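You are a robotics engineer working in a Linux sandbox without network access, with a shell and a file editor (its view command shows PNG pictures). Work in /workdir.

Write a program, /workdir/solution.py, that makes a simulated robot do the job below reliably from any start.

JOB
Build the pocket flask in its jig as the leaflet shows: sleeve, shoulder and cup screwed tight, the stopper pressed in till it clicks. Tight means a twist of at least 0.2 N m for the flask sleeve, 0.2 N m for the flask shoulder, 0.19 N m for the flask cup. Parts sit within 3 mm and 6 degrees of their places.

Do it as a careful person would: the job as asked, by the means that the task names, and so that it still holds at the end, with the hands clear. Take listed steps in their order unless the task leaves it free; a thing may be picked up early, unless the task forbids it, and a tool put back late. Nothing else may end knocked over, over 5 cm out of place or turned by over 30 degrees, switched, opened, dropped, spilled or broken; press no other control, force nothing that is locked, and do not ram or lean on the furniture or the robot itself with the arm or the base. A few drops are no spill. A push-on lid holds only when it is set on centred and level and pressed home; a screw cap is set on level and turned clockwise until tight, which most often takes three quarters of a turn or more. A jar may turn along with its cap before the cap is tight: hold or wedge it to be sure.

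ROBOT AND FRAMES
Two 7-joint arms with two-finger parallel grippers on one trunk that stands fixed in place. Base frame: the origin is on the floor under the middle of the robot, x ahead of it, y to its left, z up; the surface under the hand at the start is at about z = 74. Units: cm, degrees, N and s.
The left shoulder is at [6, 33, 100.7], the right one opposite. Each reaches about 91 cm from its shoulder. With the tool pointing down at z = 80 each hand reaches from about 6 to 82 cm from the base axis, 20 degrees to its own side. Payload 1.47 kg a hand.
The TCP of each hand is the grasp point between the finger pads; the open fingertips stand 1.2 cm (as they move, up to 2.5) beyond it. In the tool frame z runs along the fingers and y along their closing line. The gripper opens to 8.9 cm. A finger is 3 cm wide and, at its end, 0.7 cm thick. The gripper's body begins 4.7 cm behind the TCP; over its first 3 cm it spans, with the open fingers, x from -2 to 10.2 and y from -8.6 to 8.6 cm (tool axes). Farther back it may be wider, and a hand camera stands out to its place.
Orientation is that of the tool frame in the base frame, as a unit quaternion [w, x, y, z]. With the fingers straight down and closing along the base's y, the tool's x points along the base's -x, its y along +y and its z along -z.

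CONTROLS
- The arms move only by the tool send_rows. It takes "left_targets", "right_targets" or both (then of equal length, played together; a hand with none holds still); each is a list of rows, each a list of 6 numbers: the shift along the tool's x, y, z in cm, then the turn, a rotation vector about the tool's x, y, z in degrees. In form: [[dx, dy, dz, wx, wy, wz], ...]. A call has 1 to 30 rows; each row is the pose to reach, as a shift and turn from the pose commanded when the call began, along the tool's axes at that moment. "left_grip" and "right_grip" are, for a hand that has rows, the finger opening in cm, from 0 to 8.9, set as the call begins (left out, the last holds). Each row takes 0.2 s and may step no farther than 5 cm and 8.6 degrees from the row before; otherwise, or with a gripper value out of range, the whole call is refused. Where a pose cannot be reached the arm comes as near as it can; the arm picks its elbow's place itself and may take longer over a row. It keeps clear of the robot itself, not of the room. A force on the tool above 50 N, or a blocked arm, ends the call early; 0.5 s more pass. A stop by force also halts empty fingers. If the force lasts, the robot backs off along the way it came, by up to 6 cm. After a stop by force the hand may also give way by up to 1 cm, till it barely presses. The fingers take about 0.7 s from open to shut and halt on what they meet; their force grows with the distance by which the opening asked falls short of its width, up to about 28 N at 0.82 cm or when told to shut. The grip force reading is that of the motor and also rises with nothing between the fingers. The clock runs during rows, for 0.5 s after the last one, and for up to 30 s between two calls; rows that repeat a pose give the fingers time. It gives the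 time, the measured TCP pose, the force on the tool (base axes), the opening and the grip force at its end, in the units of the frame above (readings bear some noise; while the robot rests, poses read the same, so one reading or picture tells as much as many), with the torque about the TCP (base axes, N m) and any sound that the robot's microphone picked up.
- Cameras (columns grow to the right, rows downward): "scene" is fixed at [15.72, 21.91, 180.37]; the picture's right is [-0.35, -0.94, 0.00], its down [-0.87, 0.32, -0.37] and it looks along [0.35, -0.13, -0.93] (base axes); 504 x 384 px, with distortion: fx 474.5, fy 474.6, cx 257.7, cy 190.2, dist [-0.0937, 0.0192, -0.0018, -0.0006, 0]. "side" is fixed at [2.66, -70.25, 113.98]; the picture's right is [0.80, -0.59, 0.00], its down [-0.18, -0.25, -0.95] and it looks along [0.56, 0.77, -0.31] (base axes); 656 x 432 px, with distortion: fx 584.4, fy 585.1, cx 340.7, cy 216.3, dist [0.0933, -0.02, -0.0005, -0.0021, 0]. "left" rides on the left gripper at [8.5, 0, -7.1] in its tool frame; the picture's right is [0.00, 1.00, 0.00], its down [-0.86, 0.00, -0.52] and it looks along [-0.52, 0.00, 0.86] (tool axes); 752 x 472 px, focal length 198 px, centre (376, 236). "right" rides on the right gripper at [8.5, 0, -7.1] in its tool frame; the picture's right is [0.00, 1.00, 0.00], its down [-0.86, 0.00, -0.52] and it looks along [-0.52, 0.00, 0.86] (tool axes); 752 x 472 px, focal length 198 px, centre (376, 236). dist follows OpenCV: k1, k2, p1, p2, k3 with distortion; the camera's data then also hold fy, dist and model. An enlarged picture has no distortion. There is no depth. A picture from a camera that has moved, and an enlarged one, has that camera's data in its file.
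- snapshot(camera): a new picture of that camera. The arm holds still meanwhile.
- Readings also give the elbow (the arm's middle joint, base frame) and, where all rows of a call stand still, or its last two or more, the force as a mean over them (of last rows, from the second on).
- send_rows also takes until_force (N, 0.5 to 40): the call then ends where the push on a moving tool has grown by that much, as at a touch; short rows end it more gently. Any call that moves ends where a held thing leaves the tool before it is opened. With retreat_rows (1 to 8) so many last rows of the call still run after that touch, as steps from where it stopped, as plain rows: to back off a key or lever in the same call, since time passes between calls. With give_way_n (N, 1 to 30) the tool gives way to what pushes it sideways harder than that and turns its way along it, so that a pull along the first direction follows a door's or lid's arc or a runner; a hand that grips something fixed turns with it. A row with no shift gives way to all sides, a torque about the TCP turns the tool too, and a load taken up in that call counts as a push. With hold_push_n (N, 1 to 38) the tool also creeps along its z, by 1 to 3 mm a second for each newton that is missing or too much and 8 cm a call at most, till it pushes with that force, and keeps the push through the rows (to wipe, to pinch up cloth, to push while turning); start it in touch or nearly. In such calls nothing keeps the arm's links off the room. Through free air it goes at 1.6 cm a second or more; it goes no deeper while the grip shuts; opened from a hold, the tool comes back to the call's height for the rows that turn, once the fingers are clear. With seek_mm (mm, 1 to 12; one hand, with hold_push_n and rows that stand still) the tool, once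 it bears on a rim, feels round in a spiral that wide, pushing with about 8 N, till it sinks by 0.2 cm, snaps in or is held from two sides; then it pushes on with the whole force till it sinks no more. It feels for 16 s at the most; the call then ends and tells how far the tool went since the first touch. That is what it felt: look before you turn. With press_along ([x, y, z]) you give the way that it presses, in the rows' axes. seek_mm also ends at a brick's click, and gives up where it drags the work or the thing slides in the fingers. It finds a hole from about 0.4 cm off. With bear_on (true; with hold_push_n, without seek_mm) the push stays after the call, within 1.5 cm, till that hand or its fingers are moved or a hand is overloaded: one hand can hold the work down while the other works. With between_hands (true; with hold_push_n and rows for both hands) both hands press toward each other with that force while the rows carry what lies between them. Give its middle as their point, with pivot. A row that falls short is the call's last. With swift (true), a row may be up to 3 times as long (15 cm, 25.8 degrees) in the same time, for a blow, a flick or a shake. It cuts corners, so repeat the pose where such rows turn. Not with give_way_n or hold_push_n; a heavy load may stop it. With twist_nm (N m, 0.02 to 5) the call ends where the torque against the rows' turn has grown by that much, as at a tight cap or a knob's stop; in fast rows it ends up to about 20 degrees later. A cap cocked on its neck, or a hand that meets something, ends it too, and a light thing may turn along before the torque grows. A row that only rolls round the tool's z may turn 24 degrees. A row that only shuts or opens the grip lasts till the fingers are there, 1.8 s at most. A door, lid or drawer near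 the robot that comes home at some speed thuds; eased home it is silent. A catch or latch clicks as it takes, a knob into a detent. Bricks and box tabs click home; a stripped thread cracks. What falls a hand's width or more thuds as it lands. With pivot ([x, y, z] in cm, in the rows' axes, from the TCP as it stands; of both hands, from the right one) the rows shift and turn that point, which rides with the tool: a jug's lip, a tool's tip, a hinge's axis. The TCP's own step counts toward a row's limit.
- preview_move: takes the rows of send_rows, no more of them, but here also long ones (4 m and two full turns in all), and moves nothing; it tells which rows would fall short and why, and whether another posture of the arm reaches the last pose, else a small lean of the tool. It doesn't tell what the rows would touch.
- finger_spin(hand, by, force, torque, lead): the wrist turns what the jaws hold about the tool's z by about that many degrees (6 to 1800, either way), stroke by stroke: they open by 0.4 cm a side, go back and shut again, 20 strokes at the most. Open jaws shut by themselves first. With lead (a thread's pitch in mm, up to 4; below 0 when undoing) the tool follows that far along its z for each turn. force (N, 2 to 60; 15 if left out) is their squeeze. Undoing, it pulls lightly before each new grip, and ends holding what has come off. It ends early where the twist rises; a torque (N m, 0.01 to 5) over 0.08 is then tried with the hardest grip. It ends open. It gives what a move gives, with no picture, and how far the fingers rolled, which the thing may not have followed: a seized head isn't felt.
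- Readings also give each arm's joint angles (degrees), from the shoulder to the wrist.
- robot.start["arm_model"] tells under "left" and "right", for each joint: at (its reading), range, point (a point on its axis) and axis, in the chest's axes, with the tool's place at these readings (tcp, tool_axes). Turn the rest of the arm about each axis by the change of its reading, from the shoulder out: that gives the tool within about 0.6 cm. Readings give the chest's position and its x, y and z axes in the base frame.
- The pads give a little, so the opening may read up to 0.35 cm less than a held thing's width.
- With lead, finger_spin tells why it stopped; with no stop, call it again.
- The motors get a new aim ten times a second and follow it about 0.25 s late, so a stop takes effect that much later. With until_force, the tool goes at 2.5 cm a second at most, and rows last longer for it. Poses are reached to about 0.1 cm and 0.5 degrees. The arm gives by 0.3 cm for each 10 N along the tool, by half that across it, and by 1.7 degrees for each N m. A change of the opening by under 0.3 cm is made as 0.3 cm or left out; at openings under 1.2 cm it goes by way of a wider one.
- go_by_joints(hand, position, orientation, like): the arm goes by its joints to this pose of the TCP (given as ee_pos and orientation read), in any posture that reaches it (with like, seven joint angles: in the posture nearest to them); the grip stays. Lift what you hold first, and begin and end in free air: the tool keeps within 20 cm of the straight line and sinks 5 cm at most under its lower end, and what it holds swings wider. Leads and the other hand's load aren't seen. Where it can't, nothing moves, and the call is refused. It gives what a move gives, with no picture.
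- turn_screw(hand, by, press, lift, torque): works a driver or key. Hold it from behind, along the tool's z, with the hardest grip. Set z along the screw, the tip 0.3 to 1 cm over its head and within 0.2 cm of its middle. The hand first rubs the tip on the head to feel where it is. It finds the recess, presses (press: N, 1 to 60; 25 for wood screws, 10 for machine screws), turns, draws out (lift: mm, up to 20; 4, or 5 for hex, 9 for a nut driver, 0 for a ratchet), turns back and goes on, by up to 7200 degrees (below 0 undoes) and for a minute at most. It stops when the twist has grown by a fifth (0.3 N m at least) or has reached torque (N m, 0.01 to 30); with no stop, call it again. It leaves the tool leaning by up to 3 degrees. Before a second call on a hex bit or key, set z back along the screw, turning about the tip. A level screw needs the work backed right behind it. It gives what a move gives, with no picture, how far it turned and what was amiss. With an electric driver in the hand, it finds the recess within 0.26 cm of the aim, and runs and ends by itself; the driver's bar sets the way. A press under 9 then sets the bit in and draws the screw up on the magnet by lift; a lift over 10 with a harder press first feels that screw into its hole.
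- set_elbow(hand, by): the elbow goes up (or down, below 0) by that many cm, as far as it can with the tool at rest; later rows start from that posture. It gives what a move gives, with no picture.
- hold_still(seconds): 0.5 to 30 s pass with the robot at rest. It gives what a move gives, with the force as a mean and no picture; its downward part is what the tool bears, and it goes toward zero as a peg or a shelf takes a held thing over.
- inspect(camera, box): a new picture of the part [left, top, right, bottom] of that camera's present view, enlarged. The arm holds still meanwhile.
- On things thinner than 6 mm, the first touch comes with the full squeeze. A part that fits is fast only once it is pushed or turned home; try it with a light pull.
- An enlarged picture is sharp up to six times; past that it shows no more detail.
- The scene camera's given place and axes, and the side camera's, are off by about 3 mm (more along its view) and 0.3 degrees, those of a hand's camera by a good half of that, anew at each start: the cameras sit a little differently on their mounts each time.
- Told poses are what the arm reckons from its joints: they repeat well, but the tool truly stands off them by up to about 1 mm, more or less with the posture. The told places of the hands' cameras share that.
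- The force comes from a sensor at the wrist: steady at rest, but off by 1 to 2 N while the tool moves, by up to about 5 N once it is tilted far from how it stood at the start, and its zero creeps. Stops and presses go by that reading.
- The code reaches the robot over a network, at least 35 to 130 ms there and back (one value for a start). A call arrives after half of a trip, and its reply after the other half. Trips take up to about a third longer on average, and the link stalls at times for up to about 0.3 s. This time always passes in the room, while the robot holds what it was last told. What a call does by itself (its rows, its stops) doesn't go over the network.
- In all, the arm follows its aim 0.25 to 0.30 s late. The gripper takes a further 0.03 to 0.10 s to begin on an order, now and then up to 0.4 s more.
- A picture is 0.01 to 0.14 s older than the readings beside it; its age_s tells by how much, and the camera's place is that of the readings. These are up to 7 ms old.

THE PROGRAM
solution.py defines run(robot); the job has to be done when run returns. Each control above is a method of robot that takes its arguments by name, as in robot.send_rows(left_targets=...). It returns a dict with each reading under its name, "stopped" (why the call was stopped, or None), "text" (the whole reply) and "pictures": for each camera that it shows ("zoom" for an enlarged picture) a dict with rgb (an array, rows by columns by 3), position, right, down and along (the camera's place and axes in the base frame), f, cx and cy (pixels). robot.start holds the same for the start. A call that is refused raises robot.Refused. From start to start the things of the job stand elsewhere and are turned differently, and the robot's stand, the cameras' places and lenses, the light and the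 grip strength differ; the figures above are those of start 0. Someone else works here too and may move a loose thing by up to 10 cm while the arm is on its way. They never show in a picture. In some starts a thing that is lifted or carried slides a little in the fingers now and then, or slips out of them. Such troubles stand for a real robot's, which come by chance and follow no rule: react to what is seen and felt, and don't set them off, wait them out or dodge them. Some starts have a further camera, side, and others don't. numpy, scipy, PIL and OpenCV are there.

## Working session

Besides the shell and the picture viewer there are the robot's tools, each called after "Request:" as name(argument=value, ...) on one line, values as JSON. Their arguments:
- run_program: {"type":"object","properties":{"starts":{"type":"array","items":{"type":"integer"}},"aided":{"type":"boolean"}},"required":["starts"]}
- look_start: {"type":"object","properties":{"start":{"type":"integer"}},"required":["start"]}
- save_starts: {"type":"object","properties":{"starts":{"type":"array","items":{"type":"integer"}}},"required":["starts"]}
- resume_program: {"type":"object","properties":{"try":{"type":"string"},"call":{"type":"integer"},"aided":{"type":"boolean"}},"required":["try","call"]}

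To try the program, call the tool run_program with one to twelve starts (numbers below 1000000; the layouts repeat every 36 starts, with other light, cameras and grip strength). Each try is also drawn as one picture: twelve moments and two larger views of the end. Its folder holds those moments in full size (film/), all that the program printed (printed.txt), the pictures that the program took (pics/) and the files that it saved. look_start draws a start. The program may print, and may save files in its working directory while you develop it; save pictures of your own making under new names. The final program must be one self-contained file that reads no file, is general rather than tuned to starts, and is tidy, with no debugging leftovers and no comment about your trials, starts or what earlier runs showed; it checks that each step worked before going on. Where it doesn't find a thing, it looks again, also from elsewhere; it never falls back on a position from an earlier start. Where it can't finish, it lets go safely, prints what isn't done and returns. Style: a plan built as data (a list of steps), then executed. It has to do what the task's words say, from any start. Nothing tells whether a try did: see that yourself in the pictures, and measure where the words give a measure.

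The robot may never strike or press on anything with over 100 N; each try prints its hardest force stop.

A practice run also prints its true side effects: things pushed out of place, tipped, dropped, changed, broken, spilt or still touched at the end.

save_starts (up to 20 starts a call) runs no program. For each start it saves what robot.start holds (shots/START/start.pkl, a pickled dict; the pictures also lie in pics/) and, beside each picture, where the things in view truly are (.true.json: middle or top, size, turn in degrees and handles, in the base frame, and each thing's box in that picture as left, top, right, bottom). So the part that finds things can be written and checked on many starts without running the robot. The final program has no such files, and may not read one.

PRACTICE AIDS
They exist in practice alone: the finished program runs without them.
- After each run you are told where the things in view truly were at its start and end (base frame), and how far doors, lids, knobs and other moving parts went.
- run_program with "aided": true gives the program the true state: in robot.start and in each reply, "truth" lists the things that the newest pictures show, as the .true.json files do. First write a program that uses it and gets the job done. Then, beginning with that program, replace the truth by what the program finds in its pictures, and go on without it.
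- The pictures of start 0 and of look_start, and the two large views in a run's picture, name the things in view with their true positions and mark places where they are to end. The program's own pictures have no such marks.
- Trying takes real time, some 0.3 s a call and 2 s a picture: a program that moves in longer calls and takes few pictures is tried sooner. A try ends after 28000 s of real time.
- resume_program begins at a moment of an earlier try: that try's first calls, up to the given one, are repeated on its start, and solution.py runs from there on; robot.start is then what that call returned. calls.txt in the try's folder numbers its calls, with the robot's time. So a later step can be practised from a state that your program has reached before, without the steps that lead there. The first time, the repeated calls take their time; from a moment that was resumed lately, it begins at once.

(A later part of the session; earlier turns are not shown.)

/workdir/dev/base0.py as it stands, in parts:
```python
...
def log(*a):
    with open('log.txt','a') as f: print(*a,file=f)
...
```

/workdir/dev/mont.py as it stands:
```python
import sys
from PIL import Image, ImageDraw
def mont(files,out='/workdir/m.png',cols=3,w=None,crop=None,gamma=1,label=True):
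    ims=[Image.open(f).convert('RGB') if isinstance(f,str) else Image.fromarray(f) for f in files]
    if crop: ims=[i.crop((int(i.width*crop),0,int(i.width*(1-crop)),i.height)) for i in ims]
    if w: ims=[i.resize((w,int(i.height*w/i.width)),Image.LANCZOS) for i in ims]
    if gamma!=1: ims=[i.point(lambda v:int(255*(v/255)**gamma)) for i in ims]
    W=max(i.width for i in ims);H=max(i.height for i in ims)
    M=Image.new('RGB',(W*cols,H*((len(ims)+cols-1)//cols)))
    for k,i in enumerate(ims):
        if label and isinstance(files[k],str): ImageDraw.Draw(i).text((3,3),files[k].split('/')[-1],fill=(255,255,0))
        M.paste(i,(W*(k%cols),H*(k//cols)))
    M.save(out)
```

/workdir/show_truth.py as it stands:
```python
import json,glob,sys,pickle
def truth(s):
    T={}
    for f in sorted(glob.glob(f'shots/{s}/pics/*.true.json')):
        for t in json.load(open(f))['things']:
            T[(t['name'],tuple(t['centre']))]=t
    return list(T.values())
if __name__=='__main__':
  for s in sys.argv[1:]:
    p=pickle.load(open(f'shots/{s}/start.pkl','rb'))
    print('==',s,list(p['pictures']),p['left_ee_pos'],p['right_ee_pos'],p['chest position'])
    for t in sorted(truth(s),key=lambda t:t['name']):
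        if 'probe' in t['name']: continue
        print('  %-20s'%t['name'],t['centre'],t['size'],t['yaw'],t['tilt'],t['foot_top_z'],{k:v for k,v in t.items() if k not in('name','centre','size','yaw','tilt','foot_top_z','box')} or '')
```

View /workdir/m.png

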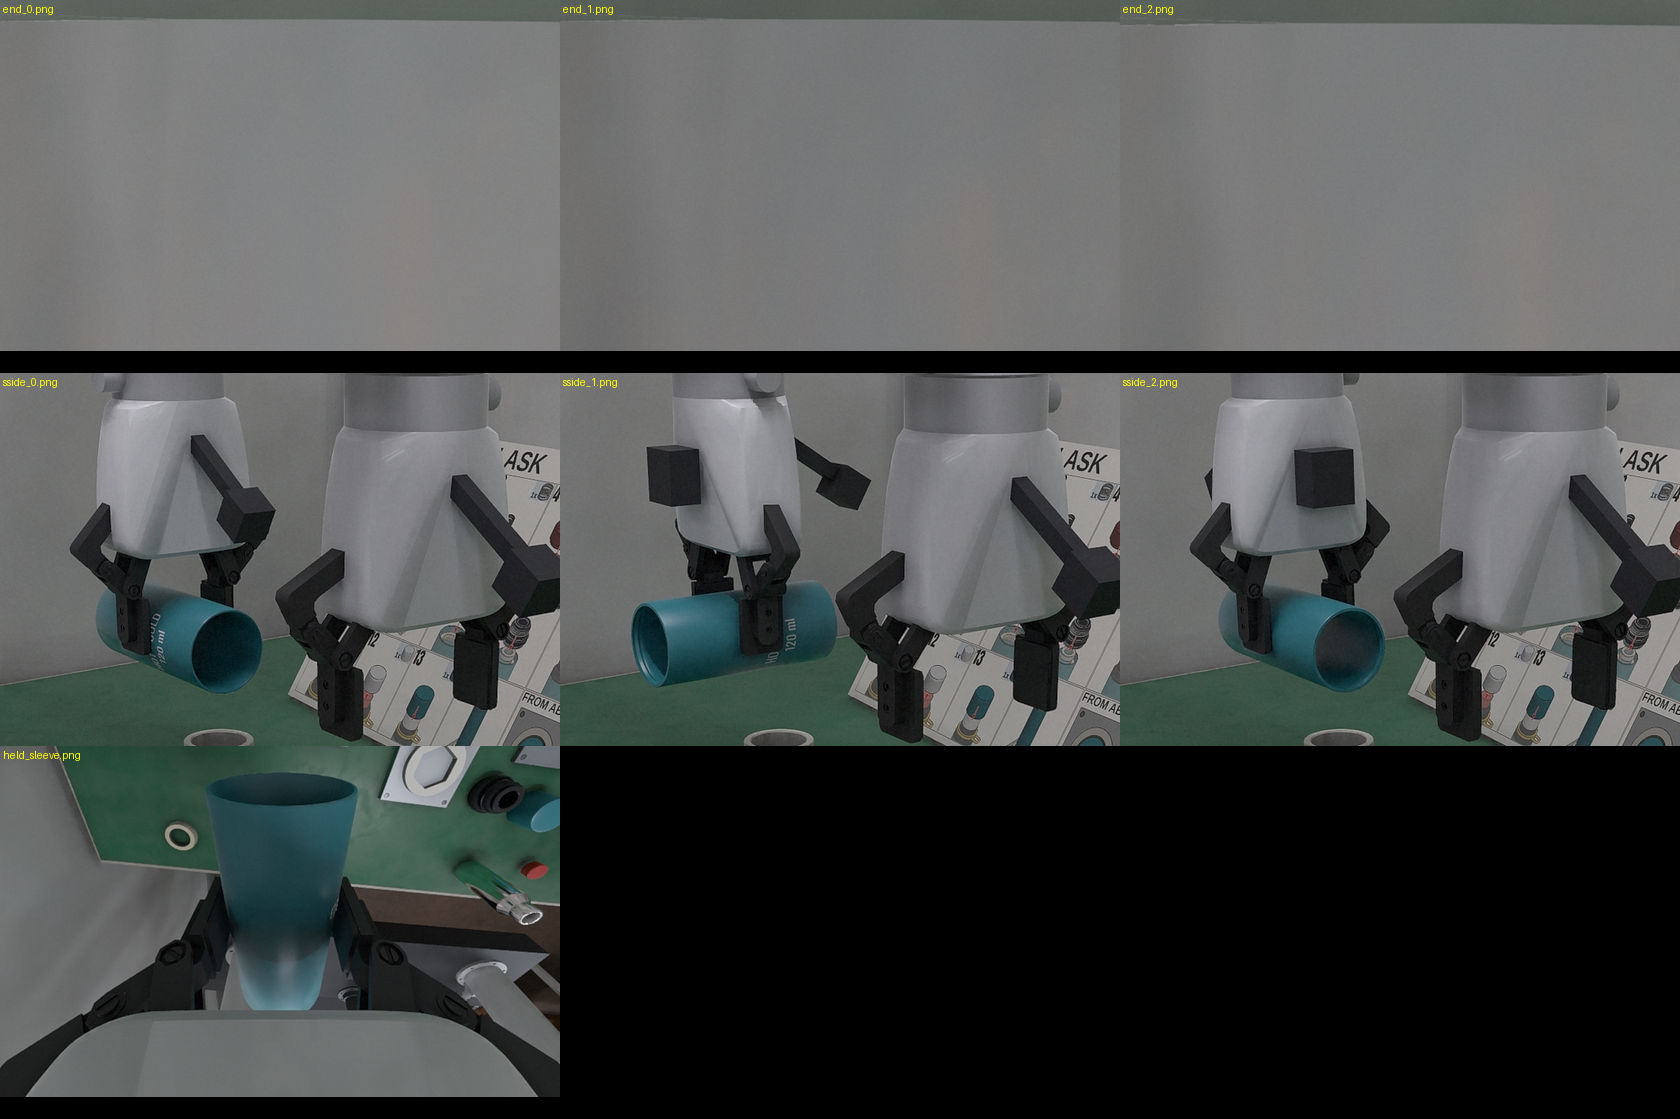

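```bash
cd /workdir/dev; cat > fit0.py <<'E'
import numpy as np,pickle,cv2,sys
from scipy.spatial.transform import Rotation as Rot
from scipy.optimize import least_squares
from mont import mont
np.set_printoptions(precision=3,suppress=True,linewidth=200)
def proj(pic,X):
    d=X-pic['position']; z=d@pic['along']
    return np.stack([pic['cx']+pic['f']*(d@pic['right'])/z,pic['cy']+pic['f']*(d@pic['down'])/z],-1)
def ortho(pic,c,rr=4.5,s=50):
    a,b=np.meshgrid(np.arange(-rr,rr,1/s),np.arange(-rr,rr,1/s))
    X=np.array(c)+np.stack([-b,-a,0*a],-1)
    uv=proj(pic,X).astype(np.float32)
    return cv2.remap(pic['rgb'],uv[...,0],uv[...,1],cv2.INTER_CUBIC)
if __name__=='__main__':
    d='/workdir/runs/007_start0/'
    P=[pickle.load(open(d+f'jig_{h}_{k}.pkl','rb')) for h in('left','right') for k in range(8)]
    for p in P:
        t,R=p['pose']; A=np.array([p['right'],p['down'],p['along']]).T
        print(R.T@(p['position']-t),(R.T@A).T.ravel(),p['f'],p['cx'],p['cy'],p['rgb'].shape)
    mont([ortho(p,[56.3,8.5,76],s=40) for p in P[:4]+P[12:]],cols=4)
E
python3 fit0.py
```

```text
[ 8.634 -0.053 -7.033] [-0.001  1.    -0.    -0.856 -0.001 -0.516 -0.516  0.     0.856] 891.2 382.7 777.7 (472, 752, 3)
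[ 8.577 -0.091 -7.054] [ 0.001  1.    -0.002 -0.856  0.    -0.517 -0.517  0.002  0.856] 1192.8 373.0 603.0 (472, 752, 3)
[ 8.62   0.09  -7.088] [-0.     1.     0.    -0.855 -0.    -0.518 -0.518 -0.     0.855] 887.5 380.5 779.9 (472, 752, 3)
[ 8.559  0.132 -7.046] [-0.001  1.     0.001 -0.856 -0.    -0.518 -0.518 -0.001  0.856] 1192.8 379.0 603.0 (472, 752, 3)
[ 8.381  0.095 -7.031] [-0.002  1.     0.001 -0.856 -0.001 -0.517 -0.517 -0.002  0.856] 891.2 373.8 773.2 (472, 752, 3)
[ 8.396  0.095 -7.091] [-0.001  1.     0.002 -0.856  0.    -0.517 -0.517 -0.002  0.856] 1192.8 379.0 603.0 (472, 752, 3)
[ 8.424 -0.103 -7.064] [-0.002  1.    -0.    -0.856 -0.002 -0.517 -0.517 -0.001  0.856] 891.2 378.2 777.7 (472, 752, 3)
[ 8.403 -0.084 -7.083] [-0.002  1.    -0.001 -0.857 -0.002 -0.516 -0.516 -0.     0.857] 1184.6 379.0 603.4 (472, 752, 3)
[ 8.485 -0.038 -7.096] [ 0.     1.    -0.001 -0.857  0.    -0.515 -0.515  0.001  0.857] 882.8 380.5 774.8 (472, 752, 3)
[ 8.496  0.004 -7.096] [-0.001  1.    -0.001 -0.857 -0.001 -0.516 -0.516  0.     0.857] 1184.6 373.0 603.4 (472, 752, 3)
[ 8.416  0.    -7.071] [ 0.001  1.     0.001 -0.857  0.001 -0.515 -0.515 -0.     0.857] 898.2 376.0 775.1 (472, 752, 3)
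[ 8.488 -0.008 -7.094] [-0.002  1.     0.    -0.857 -0.001 -0.516 -0.516 -0.001  0.857] 1184.6 379.0 609.4 (472, 752, 3)
[ 8.495  0.017 -7.12 ] [-0.     1.     0.001 -0.856  0.    -0.516 -0.516 -0.001  0.856] 891.2 373.8 773.2 (472, 752, 3)
[ 8.496  0.007 -7.126] [-0.     1.     0.    -0.856  0.    -0.518 -0.518 -0.     0.856] 1183.3 376.0 606.0 (472, 752, 3)
[ 8.513  0.029 -7.1  ] [ 0.001  1.    -0.    -0.856  0.001 -0.517 -0.517  0.001  0.856] 1138.1 258.3 706.7 (472, 752, 3)
[ 8.498  0.059 -7.102] [ 0.     1.     0.001 -0.855  0.001 -0.518 -0.518 -0.001  0.855] 1192.8 379.0 603.0 (472, 752, 3)
```

View /workdir/m.png

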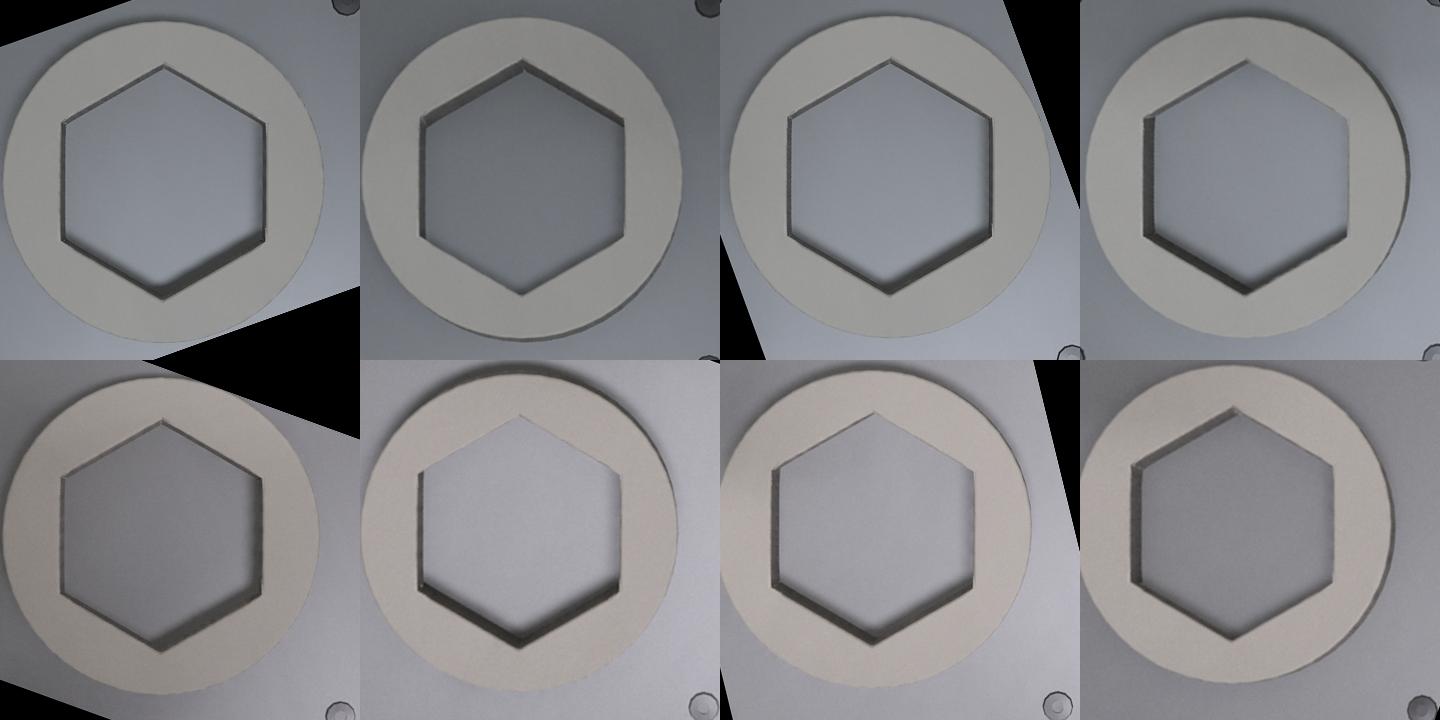

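```bash
cd /workdir/dev; cat > fit1.py <<'E'
from fit0 import *
from scipy.ndimage import map_coordinates
M0=np.array([[0,1,0],[-.8562,0,-.5166],[-.5166,0,.8562]]).T
def edges(pic,P,T,rng=6,sig=1.0):
    """subpixel strongest edge along normals; returns measured uv, normals, strength"""
    if 'L' not in pic: pic['L']=cv2.GaussianBlur(np.log(pic['rgb'].astype(np.float32)+12),(0,0),sig)
    uv=proj(pic,P); t=proj(pic,P+0.01*T)-uv; t/=np.linalg.norm(t,axis=1)[:,None]; n=t[:,::-1]*[1,-1]
    s=np.arange(-rng-1,rng+1.01,0.5)
    prof=0
    for a in(-3,-1.5,0,1.5,3):
        q=(uv[:,None]+s[None,:,None]*n[:,None]+a*t[:,None]).astype(np.float32)
        prof=prof+cv2.remap(pic['L'],q[...,0],q[...,1],cv2.INTER_LINEAR,borderMode=cv2.BORDER_REPLICATE)/5
    g=np.linalg.norm(prof[:,2:]-prof[:,:-2],axis=2); s=s[1:-1]
    pk=(g[:,1:-1]>=g[:,:-2])&(g[:,1:-1]>g[:,2:])
    sc=np.where(pk,np.minimum(g[:,1:-1],0.05)/(1+(s[1:-1]/(0.5*rng))**2),0)
    k=sc.argmax(1)+1; i=np.arange(len(k))
    a,b,c=g[i,k-1],g[i,k],g[i,k+1]
    d=s[k]+0.5*0.5*(a-c)/np.minimum(a-2*b+c,-1e-9)
    ok=(sc.max(1)>0)&(b>0.008)&(uv[:,0]>8)&(uv[:,1]>8)&(uv[:,0]<744)&(uv[:,1]<464)
    return uv+d[:,None]*n,n,ok
def circle(r,z,n=90):
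    a=np.arange(n)*2*np.pi/n; c,s=np.cos(a),np.sin(a)
    return np.c_[r*c,r*s,z+0*a],np.c_[-s,c,0*a]
def hexa(af,z,yaw,n=12):
    a=np.radians(yaw+30+60*np.arange(6)).repeat(n); t=np.tile(np.linspace(-.48,.48,n),6)*af/2
    N=np.c_[np.cos(a),np.sin(a),0*a]; T=np.c_[-np.sin(a),np.cos(a),0*a]
    return N*af/2+T*t[:,None]+[0,0,z],T
def cal(pic,c,usecam=False):
    A=np.array([pic['right'],pic['down'],pic['along']]).T
    R=A@M0.T; A=Rot.from_rotvec(R@c[3:],degrees=True).as_matrix()@A
    pos=(pic['position']+R@c[:3]) if usecam else pic['pose'][0]+R@(np.array([8.5,0,-7.1])+c[:3])
    if 'L' not in pic: pic['L']=cv2.GaussianBlur(np.log(pic['rgb'].astype(np.float32)+12),(0,0),1.0)
    return dict(pic,position=pos,right=A[:,0],down=A[:,1],along=A[:,2])
if __name__=='__main__':
  d='/workdir/runs/007_start0/'
  for h,J in(('left',[56.33,8.93]),('right',[56.45,9.05])):
    P=[pickle.load(open(d+f'jig_{h}_{k}.pkl','rb')) for k in range(8)]
    def model(x):
        a,b=circle(x[4],0); c,e=hexa(x[5],0,x[3]); return np.r_[a,c]+x[:3],np.r_[b,e]
    x=np.r_[J,76,0,4,5.15,np.zeros(6),np.zeros(24)]
    def view(x,i):
        v=cal(P[i],x[6:12]); v['position']=v['position']+x[12+3*i:15+3*i]; return v
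    for rng in(16,10,6,4,3,2.5):
        E=[edges(view(x,i),*model(x),rng) for i in range(8)]
        def res(x):
            X=model(x)[0]
            return np.concatenate([((proj(view(x,i),X)-m)*n).sum(1)[ok] for i,(m,n,ok) in enumerate(E)]+[x[6:9]/0.15,x[9:12]/0.15,x[12:]/0.01])
        r=least_squares(res,x,loss='cauchy',f_scale=max(rng/5,0.7)); x=r.x
    print(h,x[:6],x[6:12],np.median(np.abs(r.fun)));print(x[12:].reshape(8,3).T)
E
python3 fit1.py
```

```text
left [56.469  9.014 76.153  0.413  3.99   5.12 ] [-0.104  0.018 -0.002  0.216  0.032 -0.588] 0.2482787504384005
[[-0.003  0.002  0.014 -0.001 -0.003  0.016 -0.002  0.001]
 [ 0.022 -0.036  0.003 -0.002 -0.003  0.001  0.022 -0.002]
 [-0.006 -0.003  0.002  0.    -0.073 -0.001  0.003  0.005]]
right [56.691  9.004 75.839 -0.254  3.989  5.115] [ 0.3   -0.182  0.001 -0.238 -0.167 -0.012] 0.2875648823301406
[[ 0.054  0.002  0.086 -0.     0.023 -0.003 -0.036 -0.049]
 [ 0.002 -0.007 -0.001  0.008  0.005 -0.001 -0.019 -0.   ]
 [ 0.003  0.    -0.004 -0.     0.071  0.001 -0.039  0.   ]]
```

```bash
cd /workdir/dev; sed -i 's/v=cal(P\[i\],x\[6:12\])/v=cal(P[i],x[6:12],True)/' fit1.py; cat >> fit1.py <<'E'
    out=[]
    for i in(0,1,4,5):
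        v=view(x,i); im=v['rgb'].copy()
        uv=proj(v,model(x)[0]); c=proj(v,x[:3]+[2.9,0,0])
        big=cv2.resize(im,None,fx=3,fy=3,interpolation=cv2.INTER_CUBIC)
        for u in uv: cv2.circle(big,tuple(np.round(u*3+1).astype(int)),1,(255,0,0),-1)
        c=np.clip((c*3).astype(int),200,[2000,1200]); out.append(big[c[1]-200:c[1]+200,c[0]-200:c[0]+200])
    mont(out,cols=4)
E
python3 fit1.py
```

```text
left [56.401  8.906 76.129 -0.01   3.986  5.115] [-0.104 -0.033  0.007  0.04   0.062 -0.17 ] 0.24289824065516363
[[ 0.055 -0.003 -0.003  0.008 -0.003  0.005 -0.003  0.003]
 [ 0.001 -0.034  0.046  0.001  0.016 -0.006  0.014 -0.009]
 [ 0.001 -0.003  0.     0.002 -0.038 -0.003  0.001  0.002]]
right [56.67   9.015 75.797 -0.681  3.989  5.115] [ 0.224 -0.135  0.01  -0.253  0.002  0.415] 0.28385103270388057
[[ 0.004 -0.002  0.044 -0.     0.033 -0.023  0.    -0.029]
 [ 0.     0.002  0.106 -0.003  0.068  0.007 -0.    -0.006]
 [ 0.002  0.002 -0.003  0.003  0.017 -0.002 -0.055 -0.003]]
```

View /workdir/m.png

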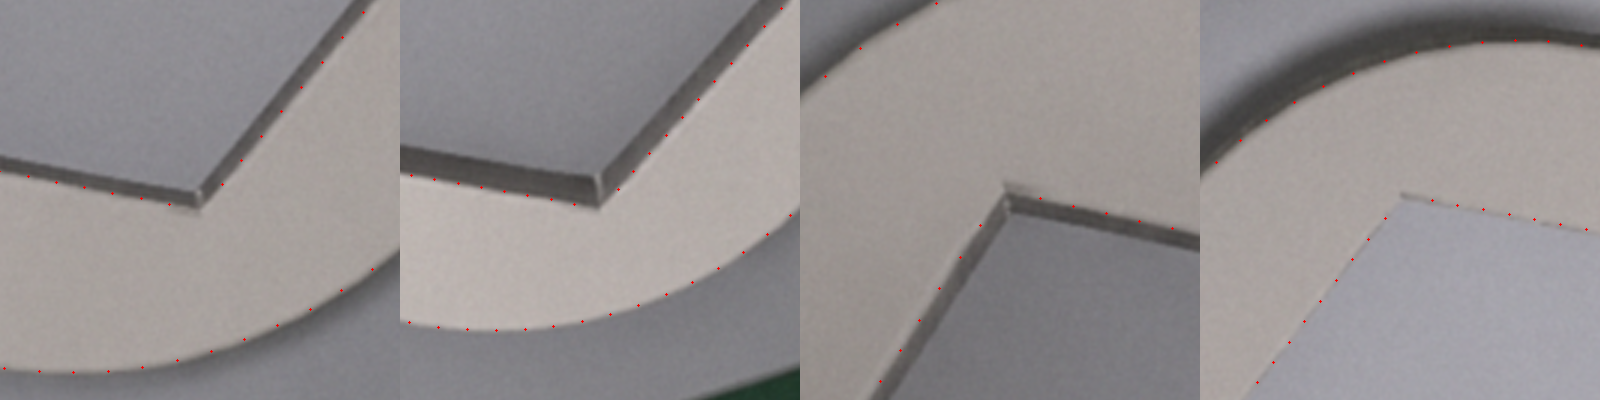

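```bash
cd /workdir/dev; cat > rz.py <<'E'
from fit1 import *
import os; os.chdir('/workdir'); sys.path.insert(0,'.')
from show_truth import truth
from scipy.optimize import minimize
T={t['name']:t for t in truth(5)}
def grads(pic,sig=1.0):
    L=cv2.GaussianBlur(np.log(pic['rgb'].astype(np.float32)+12),(0,0),sig)
    return np.concatenate([cv2.Sobel(L,cv2.CV_32F,1,0)/8,cv2.Sobel(L,cv2.CV_32F,0,1)/8],2)
def resp(pic,G,P,Tn):
    uv=proj(pic,P); t=proj(pic,P+0.01*Tn)-uv; t/=np.linalg.norm(t,axis=-1,keepdims=True)
    q=uv.astype(np.float32); gx=cv2.remap(G[...,:3],q[...,0],q[...,1],1); gy=cv2.remap(G[...,3:],q[...,0],q[...,1],1)
    g=np.linalg.norm(gx*t[...,1:]-gy*t[...,:1],axis=-1); h=np.linalg.norm(gx*t[...,:1]+gy*t[...,1:],axis=-1)
    g=np.maximum(g-2*h,0); return g/(g+0.05)
def rings(pic,G,c,r,z):
    a=np.arange(120)*np.pi/60; r=np.atleast_1d(r)[:,None]
    P=np.stack([c[0]+r*np.cos(a),c[1]+r*np.sin(a),74+z+0*r*a],-1); Tn=np.stack([-np.sin(a),np.cos(a),0*a],-1)+0*P
    return resp(pic,G,P,Tn).mean(1)
rs=np.arange(0.3,3.3,0.01)
from scipy.signal import find_peaks
for n,k,H in [('foot','flask foot',3.2),('shoulder','flask shoulder',4),('cushion','liner cushion',2.2),('stopper','flask stopper',2.6),('spacer','spacer ring',1.2),('seal','neck seal',.9),('beaker','inner beaker',2.6),('cup','flask cup',4),('liner','slim glass liner',12.5),('spring','foot spring',1.55),('carrying','carrying ring',2.55),('stand',None,2.8)]:
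  for v in (0,1):
    pic=pickle.load(open(f'runs/006_start5/{n}_{v}.pkl','rb')); G=grads(pic)
    c=np.array(T[k]['centre'][:2]) if k else np.array([61.2,18.6])
    if n=='carrying': c=c+[0,1.05]
    f=lambda x:-(rings(pic,G,x,rs[::2],H)**3).sum()
    g=[c+[a,b] for a in np.arange(-.5,.51,.07) for b in np.arange(-.5,.51,.07)]
    c1=min(g,key=f); c1=minimize(f,c1,method='Nelder-Mead',options=dict(initial_simplex=c1+np.array([[0,0],[.03,0],[0,.03]]),xatol=1e-3)).x
    p=rings(pic,G,c1,rs,H); pk=find_peaks(p,prominence=0.05)[0]
    print(n,v,c1-c,'camoff',pic['position']-[*c1,74+H],' '.join('%.2f(%.2f)'%(rs[i],p[i]) for i in pk))
E
python3 rz.py
```

```text
foot 0 [ 0.129 -0.079] camoff [-0.129  0.129 20.34 ] 0.54(0.92) 0.73(0.89) 0.90(0.12) 1.80(0.24) 2.15(0.86) 2.27(0.53) 2.38(0.90) 2.53(0.75) 2.59(0.72) 2.72(0.70)
foot 1 [-0.365  0.072] camoff [-11.995   4.348  20.38 ] 0.53(0.83) 0.74(0.30) 1.34(0.14) 1.54(0.21) 2.26(0.47) 2.54(0.40) 2.67(0.45) 2.97(0.23)
shoulder 0 [ 0.047 -0.058] camoff [ 0.063  0.108 19.49 ] 1.10(0.80) 1.22(0.67) 1.32(0.87) 1.83(0.88) 1.91(0.82) 2.20(0.88) 2.26(0.80) 2.40(0.85) 2.53(0.83) 2.67(0.14)
shoulder 1 [-0.259  0.028] camoff [-12.091   4.322  19.57 ] 1.21(0.87) 1.92(0.62) 2.11(0.26) 2.47(0.14) 2.91(0.15)
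cushion 0 [-0.128 -0.107] camoff [-2.702  1.947 22.29 ] 2.05(0.28) 2.43(0.78) 2.63(0.81)
cushion 1 [-0.   -0.05] camoff [-12.35  -4.47  21.35] 1.49(0.13) 2.43(0.71) 2.64(0.82)
stopper 0 [-0.162 -0.067] camoff [ 0.012  0.037 20.82 ] 1.50(0.78) 1.61(0.84) 1.90(0.09)
stopper 1 [-0.12  -0.055] camoff [-12.24   -4.405  21.06 ] 1.61(0.79) 2.20(0.13)
spacer 0 [-0.192 -0.032] camoff [ 0.052 -0.018 22.41 ] 1.49(0.25) 1.82(0.87) 2.48(0.75) 2.61(0.81) 2.73(0.18)
spacer 1 [-0.032 -0.024] camoff [-12.348  -4.396  22.41 ] 1.28(0.14) 1.48(0.24) 1.83(0.91) 2.48(0.79)
seal 0 [ 0.044 -0.157] camoff [-2.064 -0.623 23.2  ] 0.81(0.22) 1.07(0.92) 1.73(0.51) 1.83(0.89) 1.97(0.17)
seal 1 [-0.163 -0.085] camoff [-12.167   4.455  22.68 ] 0.73(0.11) 1.07(0.85) 1.83(0.88)
beaker 0 [ 0.085 -0.045] camoff [-0.095  0.105 21.05 ] 2.10(0.78) 2.17(0.85)
beaker 1 [-0.149  0.051] camoff [-12.031   4.429  21.04 ] 2.11(0.82)
cup 0 [ 0.036 -0.081] camoff [-0.066  0.041 19.57 ] 2.40(0.13) 2.60(0.77) 2.66(0.69)
cup 1 [-0.232 -0.012] camoff [-12.018   4.472  19.57 ] 2.60(0.78)
liner 0 [ 0.06  -0.151] camoff [-2.03  -1.669 11.7  ] 1.09(0.66) 1.21(0.66) 1.29(0.58) 1.42(0.76) 2.23(0.10)
liner 1 [-0.286  0.028] camoff [-11.984   4.402  11.21 ] 1.08(0.72) 1.39(0.42) 1.72(0.13) 3.17(0.08)
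spring 0 [ 0.073 -0.044] camoff [-0.053  0.024 22.02 ] 0.46(0.16) 0.82(0.85) 0.95(0.84) 1.20(0.12)
spring 1 [-0.143 -0.021] camoff [-12.057   4.521  22.16 ] 0.42(0.22) 0.54(0.25) 0.61(0.26) 0.83(0.67) 0.94(0.82)
carrying 0 [ 0.06  -0.062] camoff [-0.04  -0.998 20.97 ] 2.14(0.52) 2.28(0.90) 2.39(0.87) 2.85(0.79)
carrying 1 [-0.12  -0.012] camoff [-12.2     3.372  21.11 ] 2.27(0.84) 2.39(0.85) 2.85(0.69)
stand 0 [0.157 1.794] camoff [-0.447 -1.404 20.74 ] 1.65(0.17) 2.10(0.30) 2.43(0.83) 2.55(0.45) 3.05(0.86)
stand 1 [-0.377  1.613] camoff [-12.223  -5.683  20.68 ] 1.68(0.32) 2.26(0.20)
```

```bash
mkdir -p /workdir/src; cd /workdir/src; cat > a_geom.py <<'E'
"""Builds the pocket flask in its jig, in the leaflet's order. Units: cm, degrees, N, N m."""
from dataclasses import dataclass, field
from functools import cached_property
from itertools import product

import cv2
import numpy as np
from scipy import ndimage
from scipy.optimize import least_squares
from scipy.spatial.transform import Rotation

X, Y, Z = np.eye(3)
BENCH = 74.0


# ---------------------------------------------------------------- geometry

def turn(vector):
    """Rotation matrix of a rotation vector in degrees."""
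    return Rotation.from_rotvec(np.array(vector, float), degrees=True).as_matrix()


def unit(v):
    return v / np.maximum(np.linalg.norm(v, axis=-1, keepdims=True), 1e-9)


def wrap(angle, period=360):
    return (angle + period / 2) % period - period / 2


def heading(v):
    return float(np.degrees(np.arctan2(v[1], v[0])))


def angle_between(a, b):
    return float(np.degrees(np.arccos(np.clip(unit(a) @ unit(b), -1, 1))))


def span(reach, step):
    """Even steps from -reach to reach, with zero among them."""
    return step * np.arange(-int(reach / step), int(reach / step) + 1)


@dataclass(frozen=True, eq=False)
class Pose:
    p: np.ndarray
    R: np.ndarray = field(default_factory=lambda: np.eye(3))

    def __call__(self, points):
        return np.asarray(points, float) @ self.R.T + self.p

    def __matmul__(self, other):
        return Pose(self(other.p), self.R @ other.R)

    @property
    def inverse(self):
        return Pose(-self.p @ self.R, self.R.T)

    @property
    def axis(self):
        return self.R[:, 2]

    def shifted(self, by):
        return Pose(self.p + by, self.R)

    def turned(self, vector, about):
        rotation = turn(vector)
        return Pose(about + rotation @ (self.p - about), rotation @ self.R)


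def attitude(yaw, tilt=0.0):
    """Tool axes: fingers down, turned by yaw, then swung toward the camera's side by tilt."""
    return turn(yaw * Z) @ np.diag([-1.0, 1.0, -1.0]) @ turn(tilt * Y)


E
cat > b_shapes.py <<'E'
# ---------------------------------------------------------------- the things on the bench

@dataclass(eq=False)
class Shape:
    """A turned body. Its frame has the origin in the middle of its underside and z up."""
    name: str
    section: list           # closed half section as (radius, height) corners
    rims: list              # the corners that show as edges in a picture
    walls: list = ()        # pairs of corners whose surface shows as an outline
    lines: list = ()        # straight edges, as pairs of points
    period: float = 0       # it looks the same after this turn; 0 for any turn

    @cached_property
    def radius(self):
        return max(r for r, _ in self.section)

    @cached_property
    def height(self):
        return max(z for _, z in self.section)

    @cached_property
    def _filled(self):
        grid = np.zeros((int(self.height * 50) + 5, int(self.radius * 50) + 3), np.uint8)
        cv2.fillPoly(grid, [np.int32(np.round(np.array(self.section) * 50 + [0, 2]))], 1)
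        return cv2.erode(grid, np.ones((3, 3), np.uint8)) > 0

    def hides(self, points, eye):
        """Which of the points this body hides from the eye, both given in its frame."""
        along = np.arange(0.12, np.hypot(2 * self.radius, self.height), 0.05)
        ray = points[:, None] + along[:, None] * unit(eye - points)[:, None]
        rows, columns = self._filled.shape
        row = np.clip(np.round(ray[..., 2] * 50).astype(int) + 2, 0, rows - 1)
        column = np.minimum(np.round(np.hypot(ray[..., 0], ray[..., 1]) * 50).astype(int), columns - 1)
        return self._filled[row, column].any(1)

    def edges(self, eye, gap=0.15):
        """Points and directions of the edges that show from the eye, in the body's frame."""
        points, ways, lines = [], [], list(self.lines)
        for r, z in self.rims:
            a = np.linspace(0, 2 * np.pi, max(32, int(2 * np.pi * r / gap)), endpoint=False)
            points.append(np.c_[r * np.cos(a), r * np.sin(a), z + 0 * a])
            ways.append(np.c_[-np.sin(a), np.cos(a), 0 * a])
        for (r0, z0), (r1, z1) in self.walls:
            cosine = (r0 + (eye[2] - z0) * (r1 - r0) / (z1 - z0)) / max(np.hypot(*eye[:2]), 1e-6)
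            if abs(cosine) < 0.95:
                for a in np.arctan2(eye[1], eye[0]) + np.arccos(cosine) * np.array([-1, 1]):
                    lines.append([(r * np.cos(a), r * np.sin(a), z) for r, z in ((r0, z0), (r1, z1))])
        for a, b in np.array(lines, float):
            count = max(2, int(np.linalg.norm(b - a) / gap))
            points.append(a + np.linspace(0.1, 0.9, count)[:, None] * (b - a))
            ways.append(np.tile(unit(b - a), (count, 1)))
        points, ways = np.concatenate(points), np.concatenate(ways)
        shown = ~self.hides(points, eye)
        return points[shown], ways[shown]


def hexagon(radius, z):
    corners = [(radius * np.cos(a), radius * np.sin(a), z) for a in np.radians(np.arange(0, 361, 60))]
    return list(zip(corners, corners[1:]))


def oblong(x0, x1, y0, y1, z):
    corners = [(x0, y0, z), (x1, y0, z), (x1, y1, z), (x0, y1, z), (x0, y0, z)]
    return list(zip(corners, corners[1:]))


JIG = Shape(
    "jig",
    section=[(0, 0), (3.99, 0), (3.99, 2.0), (2.97, 2.0), (2.97, 1.2), (0, 1.2)],
    rims=[(3.99, 2.0)], lines=hexagon(2.955, 2.0), period=60)
FOOT = Shape(
    "flask foot",
    section=[(0, 0), (2.48, 0), (2.48, 0.9), (2.88, 0.9), (2.88, 2.2), (2.62, 2.2), (2.62, 3.1), (2.54, 3.2),
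             (2.39, 3.2), (2.31, 2.95), (2.31, 1.7), (0.76, 1.7), (0.76, 2.3), (0.55, 2.6), (0, 2.6)],
    rims=[(2.88, 2.2), (2.62, 3.1), (2.54, 3.2), (2.39, 3.2), (2.31, 1.7), (0.55, 2.6)],
    lines=hexagon(2.88, 0), period=60)
SPRING = Shape(
    "foot spring",
    section=[(0.83, 0), (0.95, 0), (0.95, 1.6), (0.83, 1.6)],
    rims=[(0.82, 1.55), (0.95, 1.55), (0.95, 0.05)], walls=[((0.95, 0), (0.95, 1.6))])
CUSHION = Shape(
    "liner cushion",
    section=[(0, 0), (2.26, 0), (2.26, 0.5), (2.61, 0.5), (2.61, 2.2), (2.41, 2.2), (2.35, 0.7), (0, 0.7)],
    rims=[(2.61, 2.2), (2.41, 2.2), (2.61, 0.5)], walls=[((2.61, 0.5), (2.61, 2.2))])
LINER = Shape(
    "glass liner",
    section=[(0, 0), (1.9, 0), (2.3, 0.5), (2.3, 9.5), (1.5, 10.7), (1.5, 12.35), (1.41, 12.5), (1.2, 12.5),
             (1.1, 12.35), (1.1, 9), (0, 9)],
    rims=[(1.41, 12.5), (1.1, 12.35), (2.3, 9.5), (2.3, 0.5)],
    walls=[((2.3, 0.5), (2.3, 9.5)), ((2.3, 9.5), (1.5, 10.7)), ((1.5, 10.7), (1.5, 12.35))])
SPACER = Shape(
    "spacer ring",
    section=[(2.35, 0), (2.62, 0), (2.62, 0.9), (2.47, 1.2), (1.81, 1.2), (1.81, 0.7)],
    rims=[(2.47, 1.2), (1.81, 1.2), (2.62, 0.9), (2.62, 0)])
SLEEVE = Shape(
    "flask sleeve",
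    section=[(2.8, 0), (2.93, 0), (2.93, 13.4), (2.75, 13.4), (2.7, 13.2), (2.7, 0.3)],
    rims=[(2.93, 13.4), (2.75, 13.4), (2.93, 0), (2.8, 0)], walls=[((2.93, 0), (2.93, 13.4))])
SEAL = Shape(
    "neck seal",
    section=[(1.55, 0), (1.83, 0), (1.83, 0.8), (1.73, 0.9), (1.07, 0.9), (1.07, 0.6), (1.55, 0.6)],
    rims=[(1.83, 0.8), (1.73, 0.9), (1.07, 0.9), (1.83, 0)])
SHOULDER = Shape(
    "flask shoulder",
    section=[(2.3, 0), (2.64, 0), (2.64, 0.6), (2.88, 0.6), (2.88, 1.35), (2.7, 1.6), (2.37, 1.6), (2.37, 3.1),
             (2.29, 3.2), (1.93, 3.2), (1.93, 3.9), (1.84, 4.0), (1.32, 4.0), (1.23, 3.9), (1.23, 1.8), (2.3, 1.2)],
    rims=[(2.88, 1.35), (2.7, 1.6), (2.37, 3.1), (2.29, 3.2), (1.93, 3.9), (1.84, 4.0), (1.32, 4.0), (1.23, 3.9)])
RING = Shape(
    "carrying ring",
    section=[(2.4, 0), (2.86, 0), (2.86, 0.6), (2.4, 0.6)],
    rims=[(2.86, 0.6), (2.4, 0.6)],
    lines=[((2.9, y, 0.3), (4.4, y, 0.3)) for y in (-1.0, -0.62, 0.62, 1.0)]
    + [((x, -0.5, 0.3), (x, 0.5, 0.3)) for x in (4.62, 5.0)], period=360)
STOPPER = Shape(
    "flask stopper",
    section=[(0, 0), (1.22, 0), (1.22, 1.15), (1.6, 1.15), (1.6, 2.5), (1.49, 2.6), (0, 2.6)],
    rims=[(1.6, 2.5), (1.49, 2.6), (1.6, 1.15)], walls=[((1.6, 1.15), (1.6, 2.5))])
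BEAKER = Shape(
    "inner beaker",
    section=[(2.05, 0), (2.25, 0), (2.2, 2.35), (2.11, 2.6), (0, 2.6), (0, 2.4), (2.0, 2.4)],
    rims=[(2.11, 2.6), (2.2, 2.35), (2.25, 0)], walls=[((2.25, 0), (2.2, 2.35))])
CUP = Shape(
    "flask cup",
    section=[(2.45, 0), (2.8, 0), (2.72, 3.65), (2.61, 4.0), (0, 4.0), (0, 3.8), (2.4, 3.8)],
    rims=[(2.61, 4.0), (2.72, 3.65), (2.8, 0)], walls=[((2.8, 0), (2.72, 3.65))])


E
cat > c_fit.py <<'E'
# ---------------------------------------------------------------- measuring in a picture

CAMERA_AT = np.array([8.5, 0.0, -7.1])
CAMERA_AXES = np.array([[0, 1, 0], [-0.8562, 0, -0.5166], [-0.5166, 0, 0.8562]])
FOCAL, MIDDLE = 198.3, np.array([376.0, 236.0])


def tip_reach(opening):
    """How far the fingertips stand beyond the TCP."""
    return float(np.interp(opening, [2, 3, 4, 5, 6, 7, 8, 8.9], [2.54, 2.52, 2.44, 2.32, 2.15, 1.93, 1.63, 1.26]))


def hand_boxes(opening):
    """The gripper as boxes (low corner, high corner) in the tool frame, without the camera."""
    y, tip = opening / 2, tip_reach(opening)
    finger = [((-1.5, y, tip - 4.2), (1.5, y + 0.7, tip)),
              ((-0.7, y, tip - 4.2), (0.7, y + 1.4, tip - 0.5)),
              ((-1.1, y - 0.4, tip - 6.0), (1.1, y + 2.4, tip - 3.4)),
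              ((-1.1, 0, -10.0), (1.1, y / 2 + 6.4, tip - 6.0))]
    other = [((a[0], -b[1], a[2]), (b[0], -a[1], b[2])) for a, b in finger]
    body = [((-2.0, -5.0, -7.7), (2.0, 5.0, -4.7)), ((-3.8, -5.0, -16.0), (3.8, 5.0, -7.7))]
    return np.array(finger + other + body, float)


def sample(image, uv, outside=0):
    uv = np.asarray(uv, np.float32)
    return cv2.remap(image, uv[..., 0], uv[..., 1], cv2.INTER_LINEAR, borderValue=outside)


class Picture:
    """A picture from a hand's camera, with the pose of that hand."""

    def __init__(self, shot, tcp, opening):
        axes = np.array([shot["right"], shot["down"], shot["along"]], float)
        self.axes = Rotation.from_matrix(axes).as_matrix()
        self.tool = Pose(np.array(tcp, float), self.axes.T @ CAMERA_AXES)
        self.eye = self.tool(CAMERA_AT)
        self.rgb, self.f, self.middle = shot["rgb"], shot["f"], np.array([shot["cx"], shot["cy"]])
        self.opening = opening
        self._slopes = {}

    def project(self, points):
        local = (points - self.eye) @ self.axes.T
        return self.middle + self.f * local[..., :2] / np.maximum(local[..., 2:], 0.1)

    def shows(self, points):
        """Which points lie within the frame and not behind the hand."""
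        uv = self.project(points)
        inside = ((uv > 4) & (uv < np.array(self.rgb.shape[1::-1]) - 5)).all(-1)
        ray = self.tool.inverse(points) - CAMERA_AT
        ray = np.where(np.abs(ray) < 1e-6, 1e-6, ray)
        for low, high in hand_boxes(self.opening):
            a, b = (low - 0.1 - CAMERA_AT) / ray, (high + 0.1 - CAMERA_AT) / ray
            inside &= np.minimum(a, b).max(-1) > np.minimum(np.maximum(a, b).min(-1), 1)
        return inside

    def slopes(self, blur):
        """Colour gradients along columns and rows, on a scale that favours neither dark nor light."""
        if blur not in self._slopes:
            level = np.log(cv2.GaussianBlur(self.rgb.astype(np.float32), (0, 0), blur) + 25)
            self._slopes[blur] = [cv2.Sobel(level, cv2.CV_32F, dx, 1 - dx, scale=blur / 8) for dx in (1, 0)]
        return self._slopes[blur]

    def edge_strength(self, uv, normals, blur):
        """The gradient across edges with these normals, less what runs along them."""
        gx, gy = (sample(g, uv) for g in self.slopes(blur))
        nx, ny = normals[..., :1], normals[..., 1:]
        across, along = np.linalg.norm(gx * nx + gy * ny, axis=-1), np.linalg.norm(gx * ny - gy * nx, axis=-1)
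        return np.maximum(across - 1.5 * along, 0)

    def outline(self, shape, pose, others=(), gap=0.15):
        """The shape's edge points that show (in its frame), with their normals in the picture."""
        points, ways = shape.edges(pose.inverse(self.eye), gap)
        shown = self.shows(pose(points))
        for other, place in others:
            shown &= ~other.hides(place.inverse(pose(points)), place.inverse(self.eye))
        points, ways = points[shown], ways[shown]
        along = unit(self.project(pose(points + 0.01 * ways)) - self.project(pose(points)))
        return points, along[:, ::-1] * [1, -1]


@dataclass
class Fit:
    pose: Pose
    match: float            # share of the expected edges that were found in their place


def search(picture, shape, pose, shifts, turns=((0, 0, 0),), step=0.1, others=()):
    """The best of these shifts and turns (about the shape's middle) of a pose, and its score."""
    middle = pose([0, 0, shape.height / 2])
    blur = max(1.0, round(step * picture.f / np.linalg.norm(middle - picture.eye)) / 2)
    best, best_score = pose, 0.0
    for vector in turns:
        turned = pose.turned(vector, middle)
        points, normals = picture.outline(shape, turned, others, gap=0.3)
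        if len(points) < 12:
            continue
        strength = picture.edge_strength(picture.project(turned(points) + shifts[:, None]), normals, blur)
        scores = (strength / (strength + 0.04)).mean(1)
        if scores.max() > best_score:
            best, best_score = turned.shifted(shifts[scores.argmax()]), float(scores.max())
    return best, best_score


def refine(pictures, shape, pose, slides, pivots=(), others=(), reach=0.14):
    """Draws a pose onto the edges. Slides and pivots are the ways it may move, each as long as its doubt."""
    slides, pivots = np.reshape(slides, (-1, 3)), np.reshape(pivots, (-1, 3))
    middle = pose([0, 0, shape.height / 2])

    def moved(x):
        return pose.turned(x[len(slides):] @ pivots, middle).shifted(x[:len(slides)] @ slides)

    def misses(x):
        at = moved(x)
        return np.concatenate([((picture.project(at(points)) - uv) * normals).sum(1) * scale
                               for picture, points, uv, normals, scale in found])

    x = np.zeros(len(slides) + len(pivots))
    for width in (reach, 0.09, 0.06, 0.05):
        found, expected = [], 0
        for picture in pictures:
            points, normals = picture.outline(shape, moved(x), others)
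            if len(points) < 12:
                continue
            scale = np.linalg.norm(middle - picture.eye) / picture.f
            offsets = span(max(width / scale, 2.0) + 0.5, 0.5)
            uv = picture.project(moved(x)(points))
            strength = picture.edge_strength(uv[:, None] + offsets[:, None] * normals[:, None], normals[:, None], 1.0)
            before, here, after = strength[:, :-2], strength[:, 1:-1], strength[:, 2:]
            peaks = (here >= before) & (here > after) & (here > 0.008)
            rank = peaks * here / (here + 0.02) / (1 + (offsets[1:-1] * scale / width * 1.5) ** 2)
            rows = np.flatnonzero(peaks.any(1))
            k = rank[rows].argmax(1)
            a, b, c = before[rows, k], here[rows, k], after[rows, k]
            offset = offsets[k + 1] + 0.25 * (a - c) / (a - 2 * b + c)
            found.append((picture, points[rows], uv[rows] + offset[:, None] * normals[rows], normals[rows], scale))
            expected += len(points)
        if sum(len(entry[1]) for entry in found) < 12:
            return Fit(pose, 0.0)
        noise = width / 4
        x = least_squares(lambda x: np.r_[misses(x) / noise, x], x, loss="cauchy").x
    return Fit(moved(x), float((np.abs(misses(x)) < 0.03).sum() / expected))


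def grid(*ways):
    """All sums of steps along the given (direction, reach, step)."""
    return np.array([sum(steps) for steps in product(*[np.outer(span(r, s), way) for way, r, s in ways])])


E
cd ../dev; cat > lib.py <<'E'
import sys,pickle,json,glob,os,time
for _f in sorted(glob.glob('/workdir/src/[a-y]_*.py')): exec(compile(open(_f).read(),_f,'exec'),globals())
from mont import mont
np.set_printoptions(precision=3,suppress=True,linewidth=200)
def draw(pic,items,gamma=0.75,k=1):
    im=(255*(pic.rgb/255.)**gamma).astype(np.uint8)
    if k!=1: im=cv2.resize(im,None,fx=k,fy=k,interpolation=cv2.INTER_CUBIC)
    for shape,pose in items:
        pts,_=pic.outline(shape,pose)
        for u in pic.project(pose(pts)): cv2.circle(im,tuple(np.round(((u+.5)*k-.5)*16).astype(int)),12,(255,0,255),-1,cv2.LINE_AA,4)
    return im
def loadpkl(f,opening=8.9):
    z=pickle.load(open(f,'rb')); A=np.array([z['right'],z['down'],z['along']])
    return Picture(z,z['position']-A.T@CAMERA_AXES@CAMERA_AT,opening)
def truth(s):
    T={}
    for f in sorted(glob.glob(f'/workdir/shots/{s}/pics/*.true.json')):
        for t in json.load(open(f))['things']: T[t['name']]=t
    T['glass liner']=T['slim glass liner']
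    return T
E
cat > t1.py <<'E'
from lib import *
T=truth(5); out=[]
for n,S in [('foot',FOOT),('spring',SPRING),('cushion',CUSHION),('liner',LINER),('spacer',SPACER),('seal',SEAL),('shoulder',SHOULDER),('carrying',RING),('stopper',STOPPER),('beaker',BEAKER),('cup',CUP),('jig',JIG)]:
    for v in (0,1):
        pic=loadpkl(f'/workdir/runs/006_start5/{n}_{v}.pkl'); t=T.get(S.name,dict(centre=[56.3,3.9],yaw=0))
        pose=Pose(np.array([*t['centre'][:2],74.]),turn(t['yaw']*Z))
        if S is RING: pose=pose.shifted([0,1.05,1.95])
        t0=time.time()
        p,sc=search(pic,S,pose,grid((X,.8,.1),(Y,.8,.1)))
        f=refine([pic],S,p,[X,Y,Z*.3],[Z*5] if S.period else [])
        print(n,v,f.pose.p-pose.p,round(heading(f.pose.R[:,0])-t['yaw'],1),round(sc,2),round(f.match,2),round(time.time()-t0,2))
        if v: out.append(draw(pic,[(S,f.pose)])[60:420,180:580] if S is not LINER else draw(pic,[(S,f.pose)])[80:440,180:580])
mont(out,cols=4)
E
python3 t1.py
```

```text
foot 0 [ 0.136 -0.082 -0.111] -0.2 0.75 0.98 0.09
foot 1 [ 0.023 -0.062 -0.171] 3.4 0.64 0.75 0.07
spring 0 [ 0.076 -0.046  0.061] -0.0 0.81 0.99 0.03
spring 1 [ 0.025 -0.089 -0.293] -0.0 0.74 0.75 0.03
cushion 0 [-0.147 -0.094  0.171] 0.0 0.83 0.98 0.03
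cushion 1 [-0.106 -0.087  0.192] 0.0 0.81 0.92 0.04
liner 0 [ 0.095 -0.067 -0.148] 0.0 0.65 0.62 0.05
liner 1 [ 0.189 -0.164 -0.149] 0.0 0.52 0.5 0.06
spacer 0 [-0.194 -0.032  0.149] 0.0 0.84 1.0 0.04
spacer 1 [-0.148 -0.065  0.222] 0.0 0.8 0.87 0.04
seal 0 [ 0.047 -0.155  0.06 ] -0.0 0.83 0.99 0.03
seal 1 [-0.115 -0.099 -0.008] -0.0 0.82 0.84 0.03
shoulder 0 [ 0.043 -0.062 -0.05 ] 0.0 0.78 0.99 0.07
shoulder 1 [-0.473  0.058  0.365] 0.0 0.59 0.44 0.07
carrying 0 [ 0.061 -0.068 -0.055] -0.0 0.8 0.88 0.04
carrying 1 [-0.105 -0.019 -0.062] 0.1 0.8 0.8 0.04
stopper 0 [-0.157 -0.066  0.247] 0.0 0.78 1.0 0.03
stopper 1 [-0.241 -0.098  0.336] 0.0 0.72 0.78 0.04
beaker 0 [ 0.085 -0.044 -0.022] 0.0 0.87 1.0 0.03
beaker 1 [-0.12   0.043 -0.04 ] 0.0 0.81 0.69 0.03
cup 0 [ 0.036 -0.081 -0.073] 0.0 0.78 1.0 0.03
cup 1 [-0.186 -0.029 -0.074] 0.0 0.6 0.57 0.04
jig 0 [ 0.06  -0.033  0.219] -0.1 0.57 0.96 0.04
jig 1 [ 0.042 -0.055  0.366] -0.6 0.74 0.96 0.05
```

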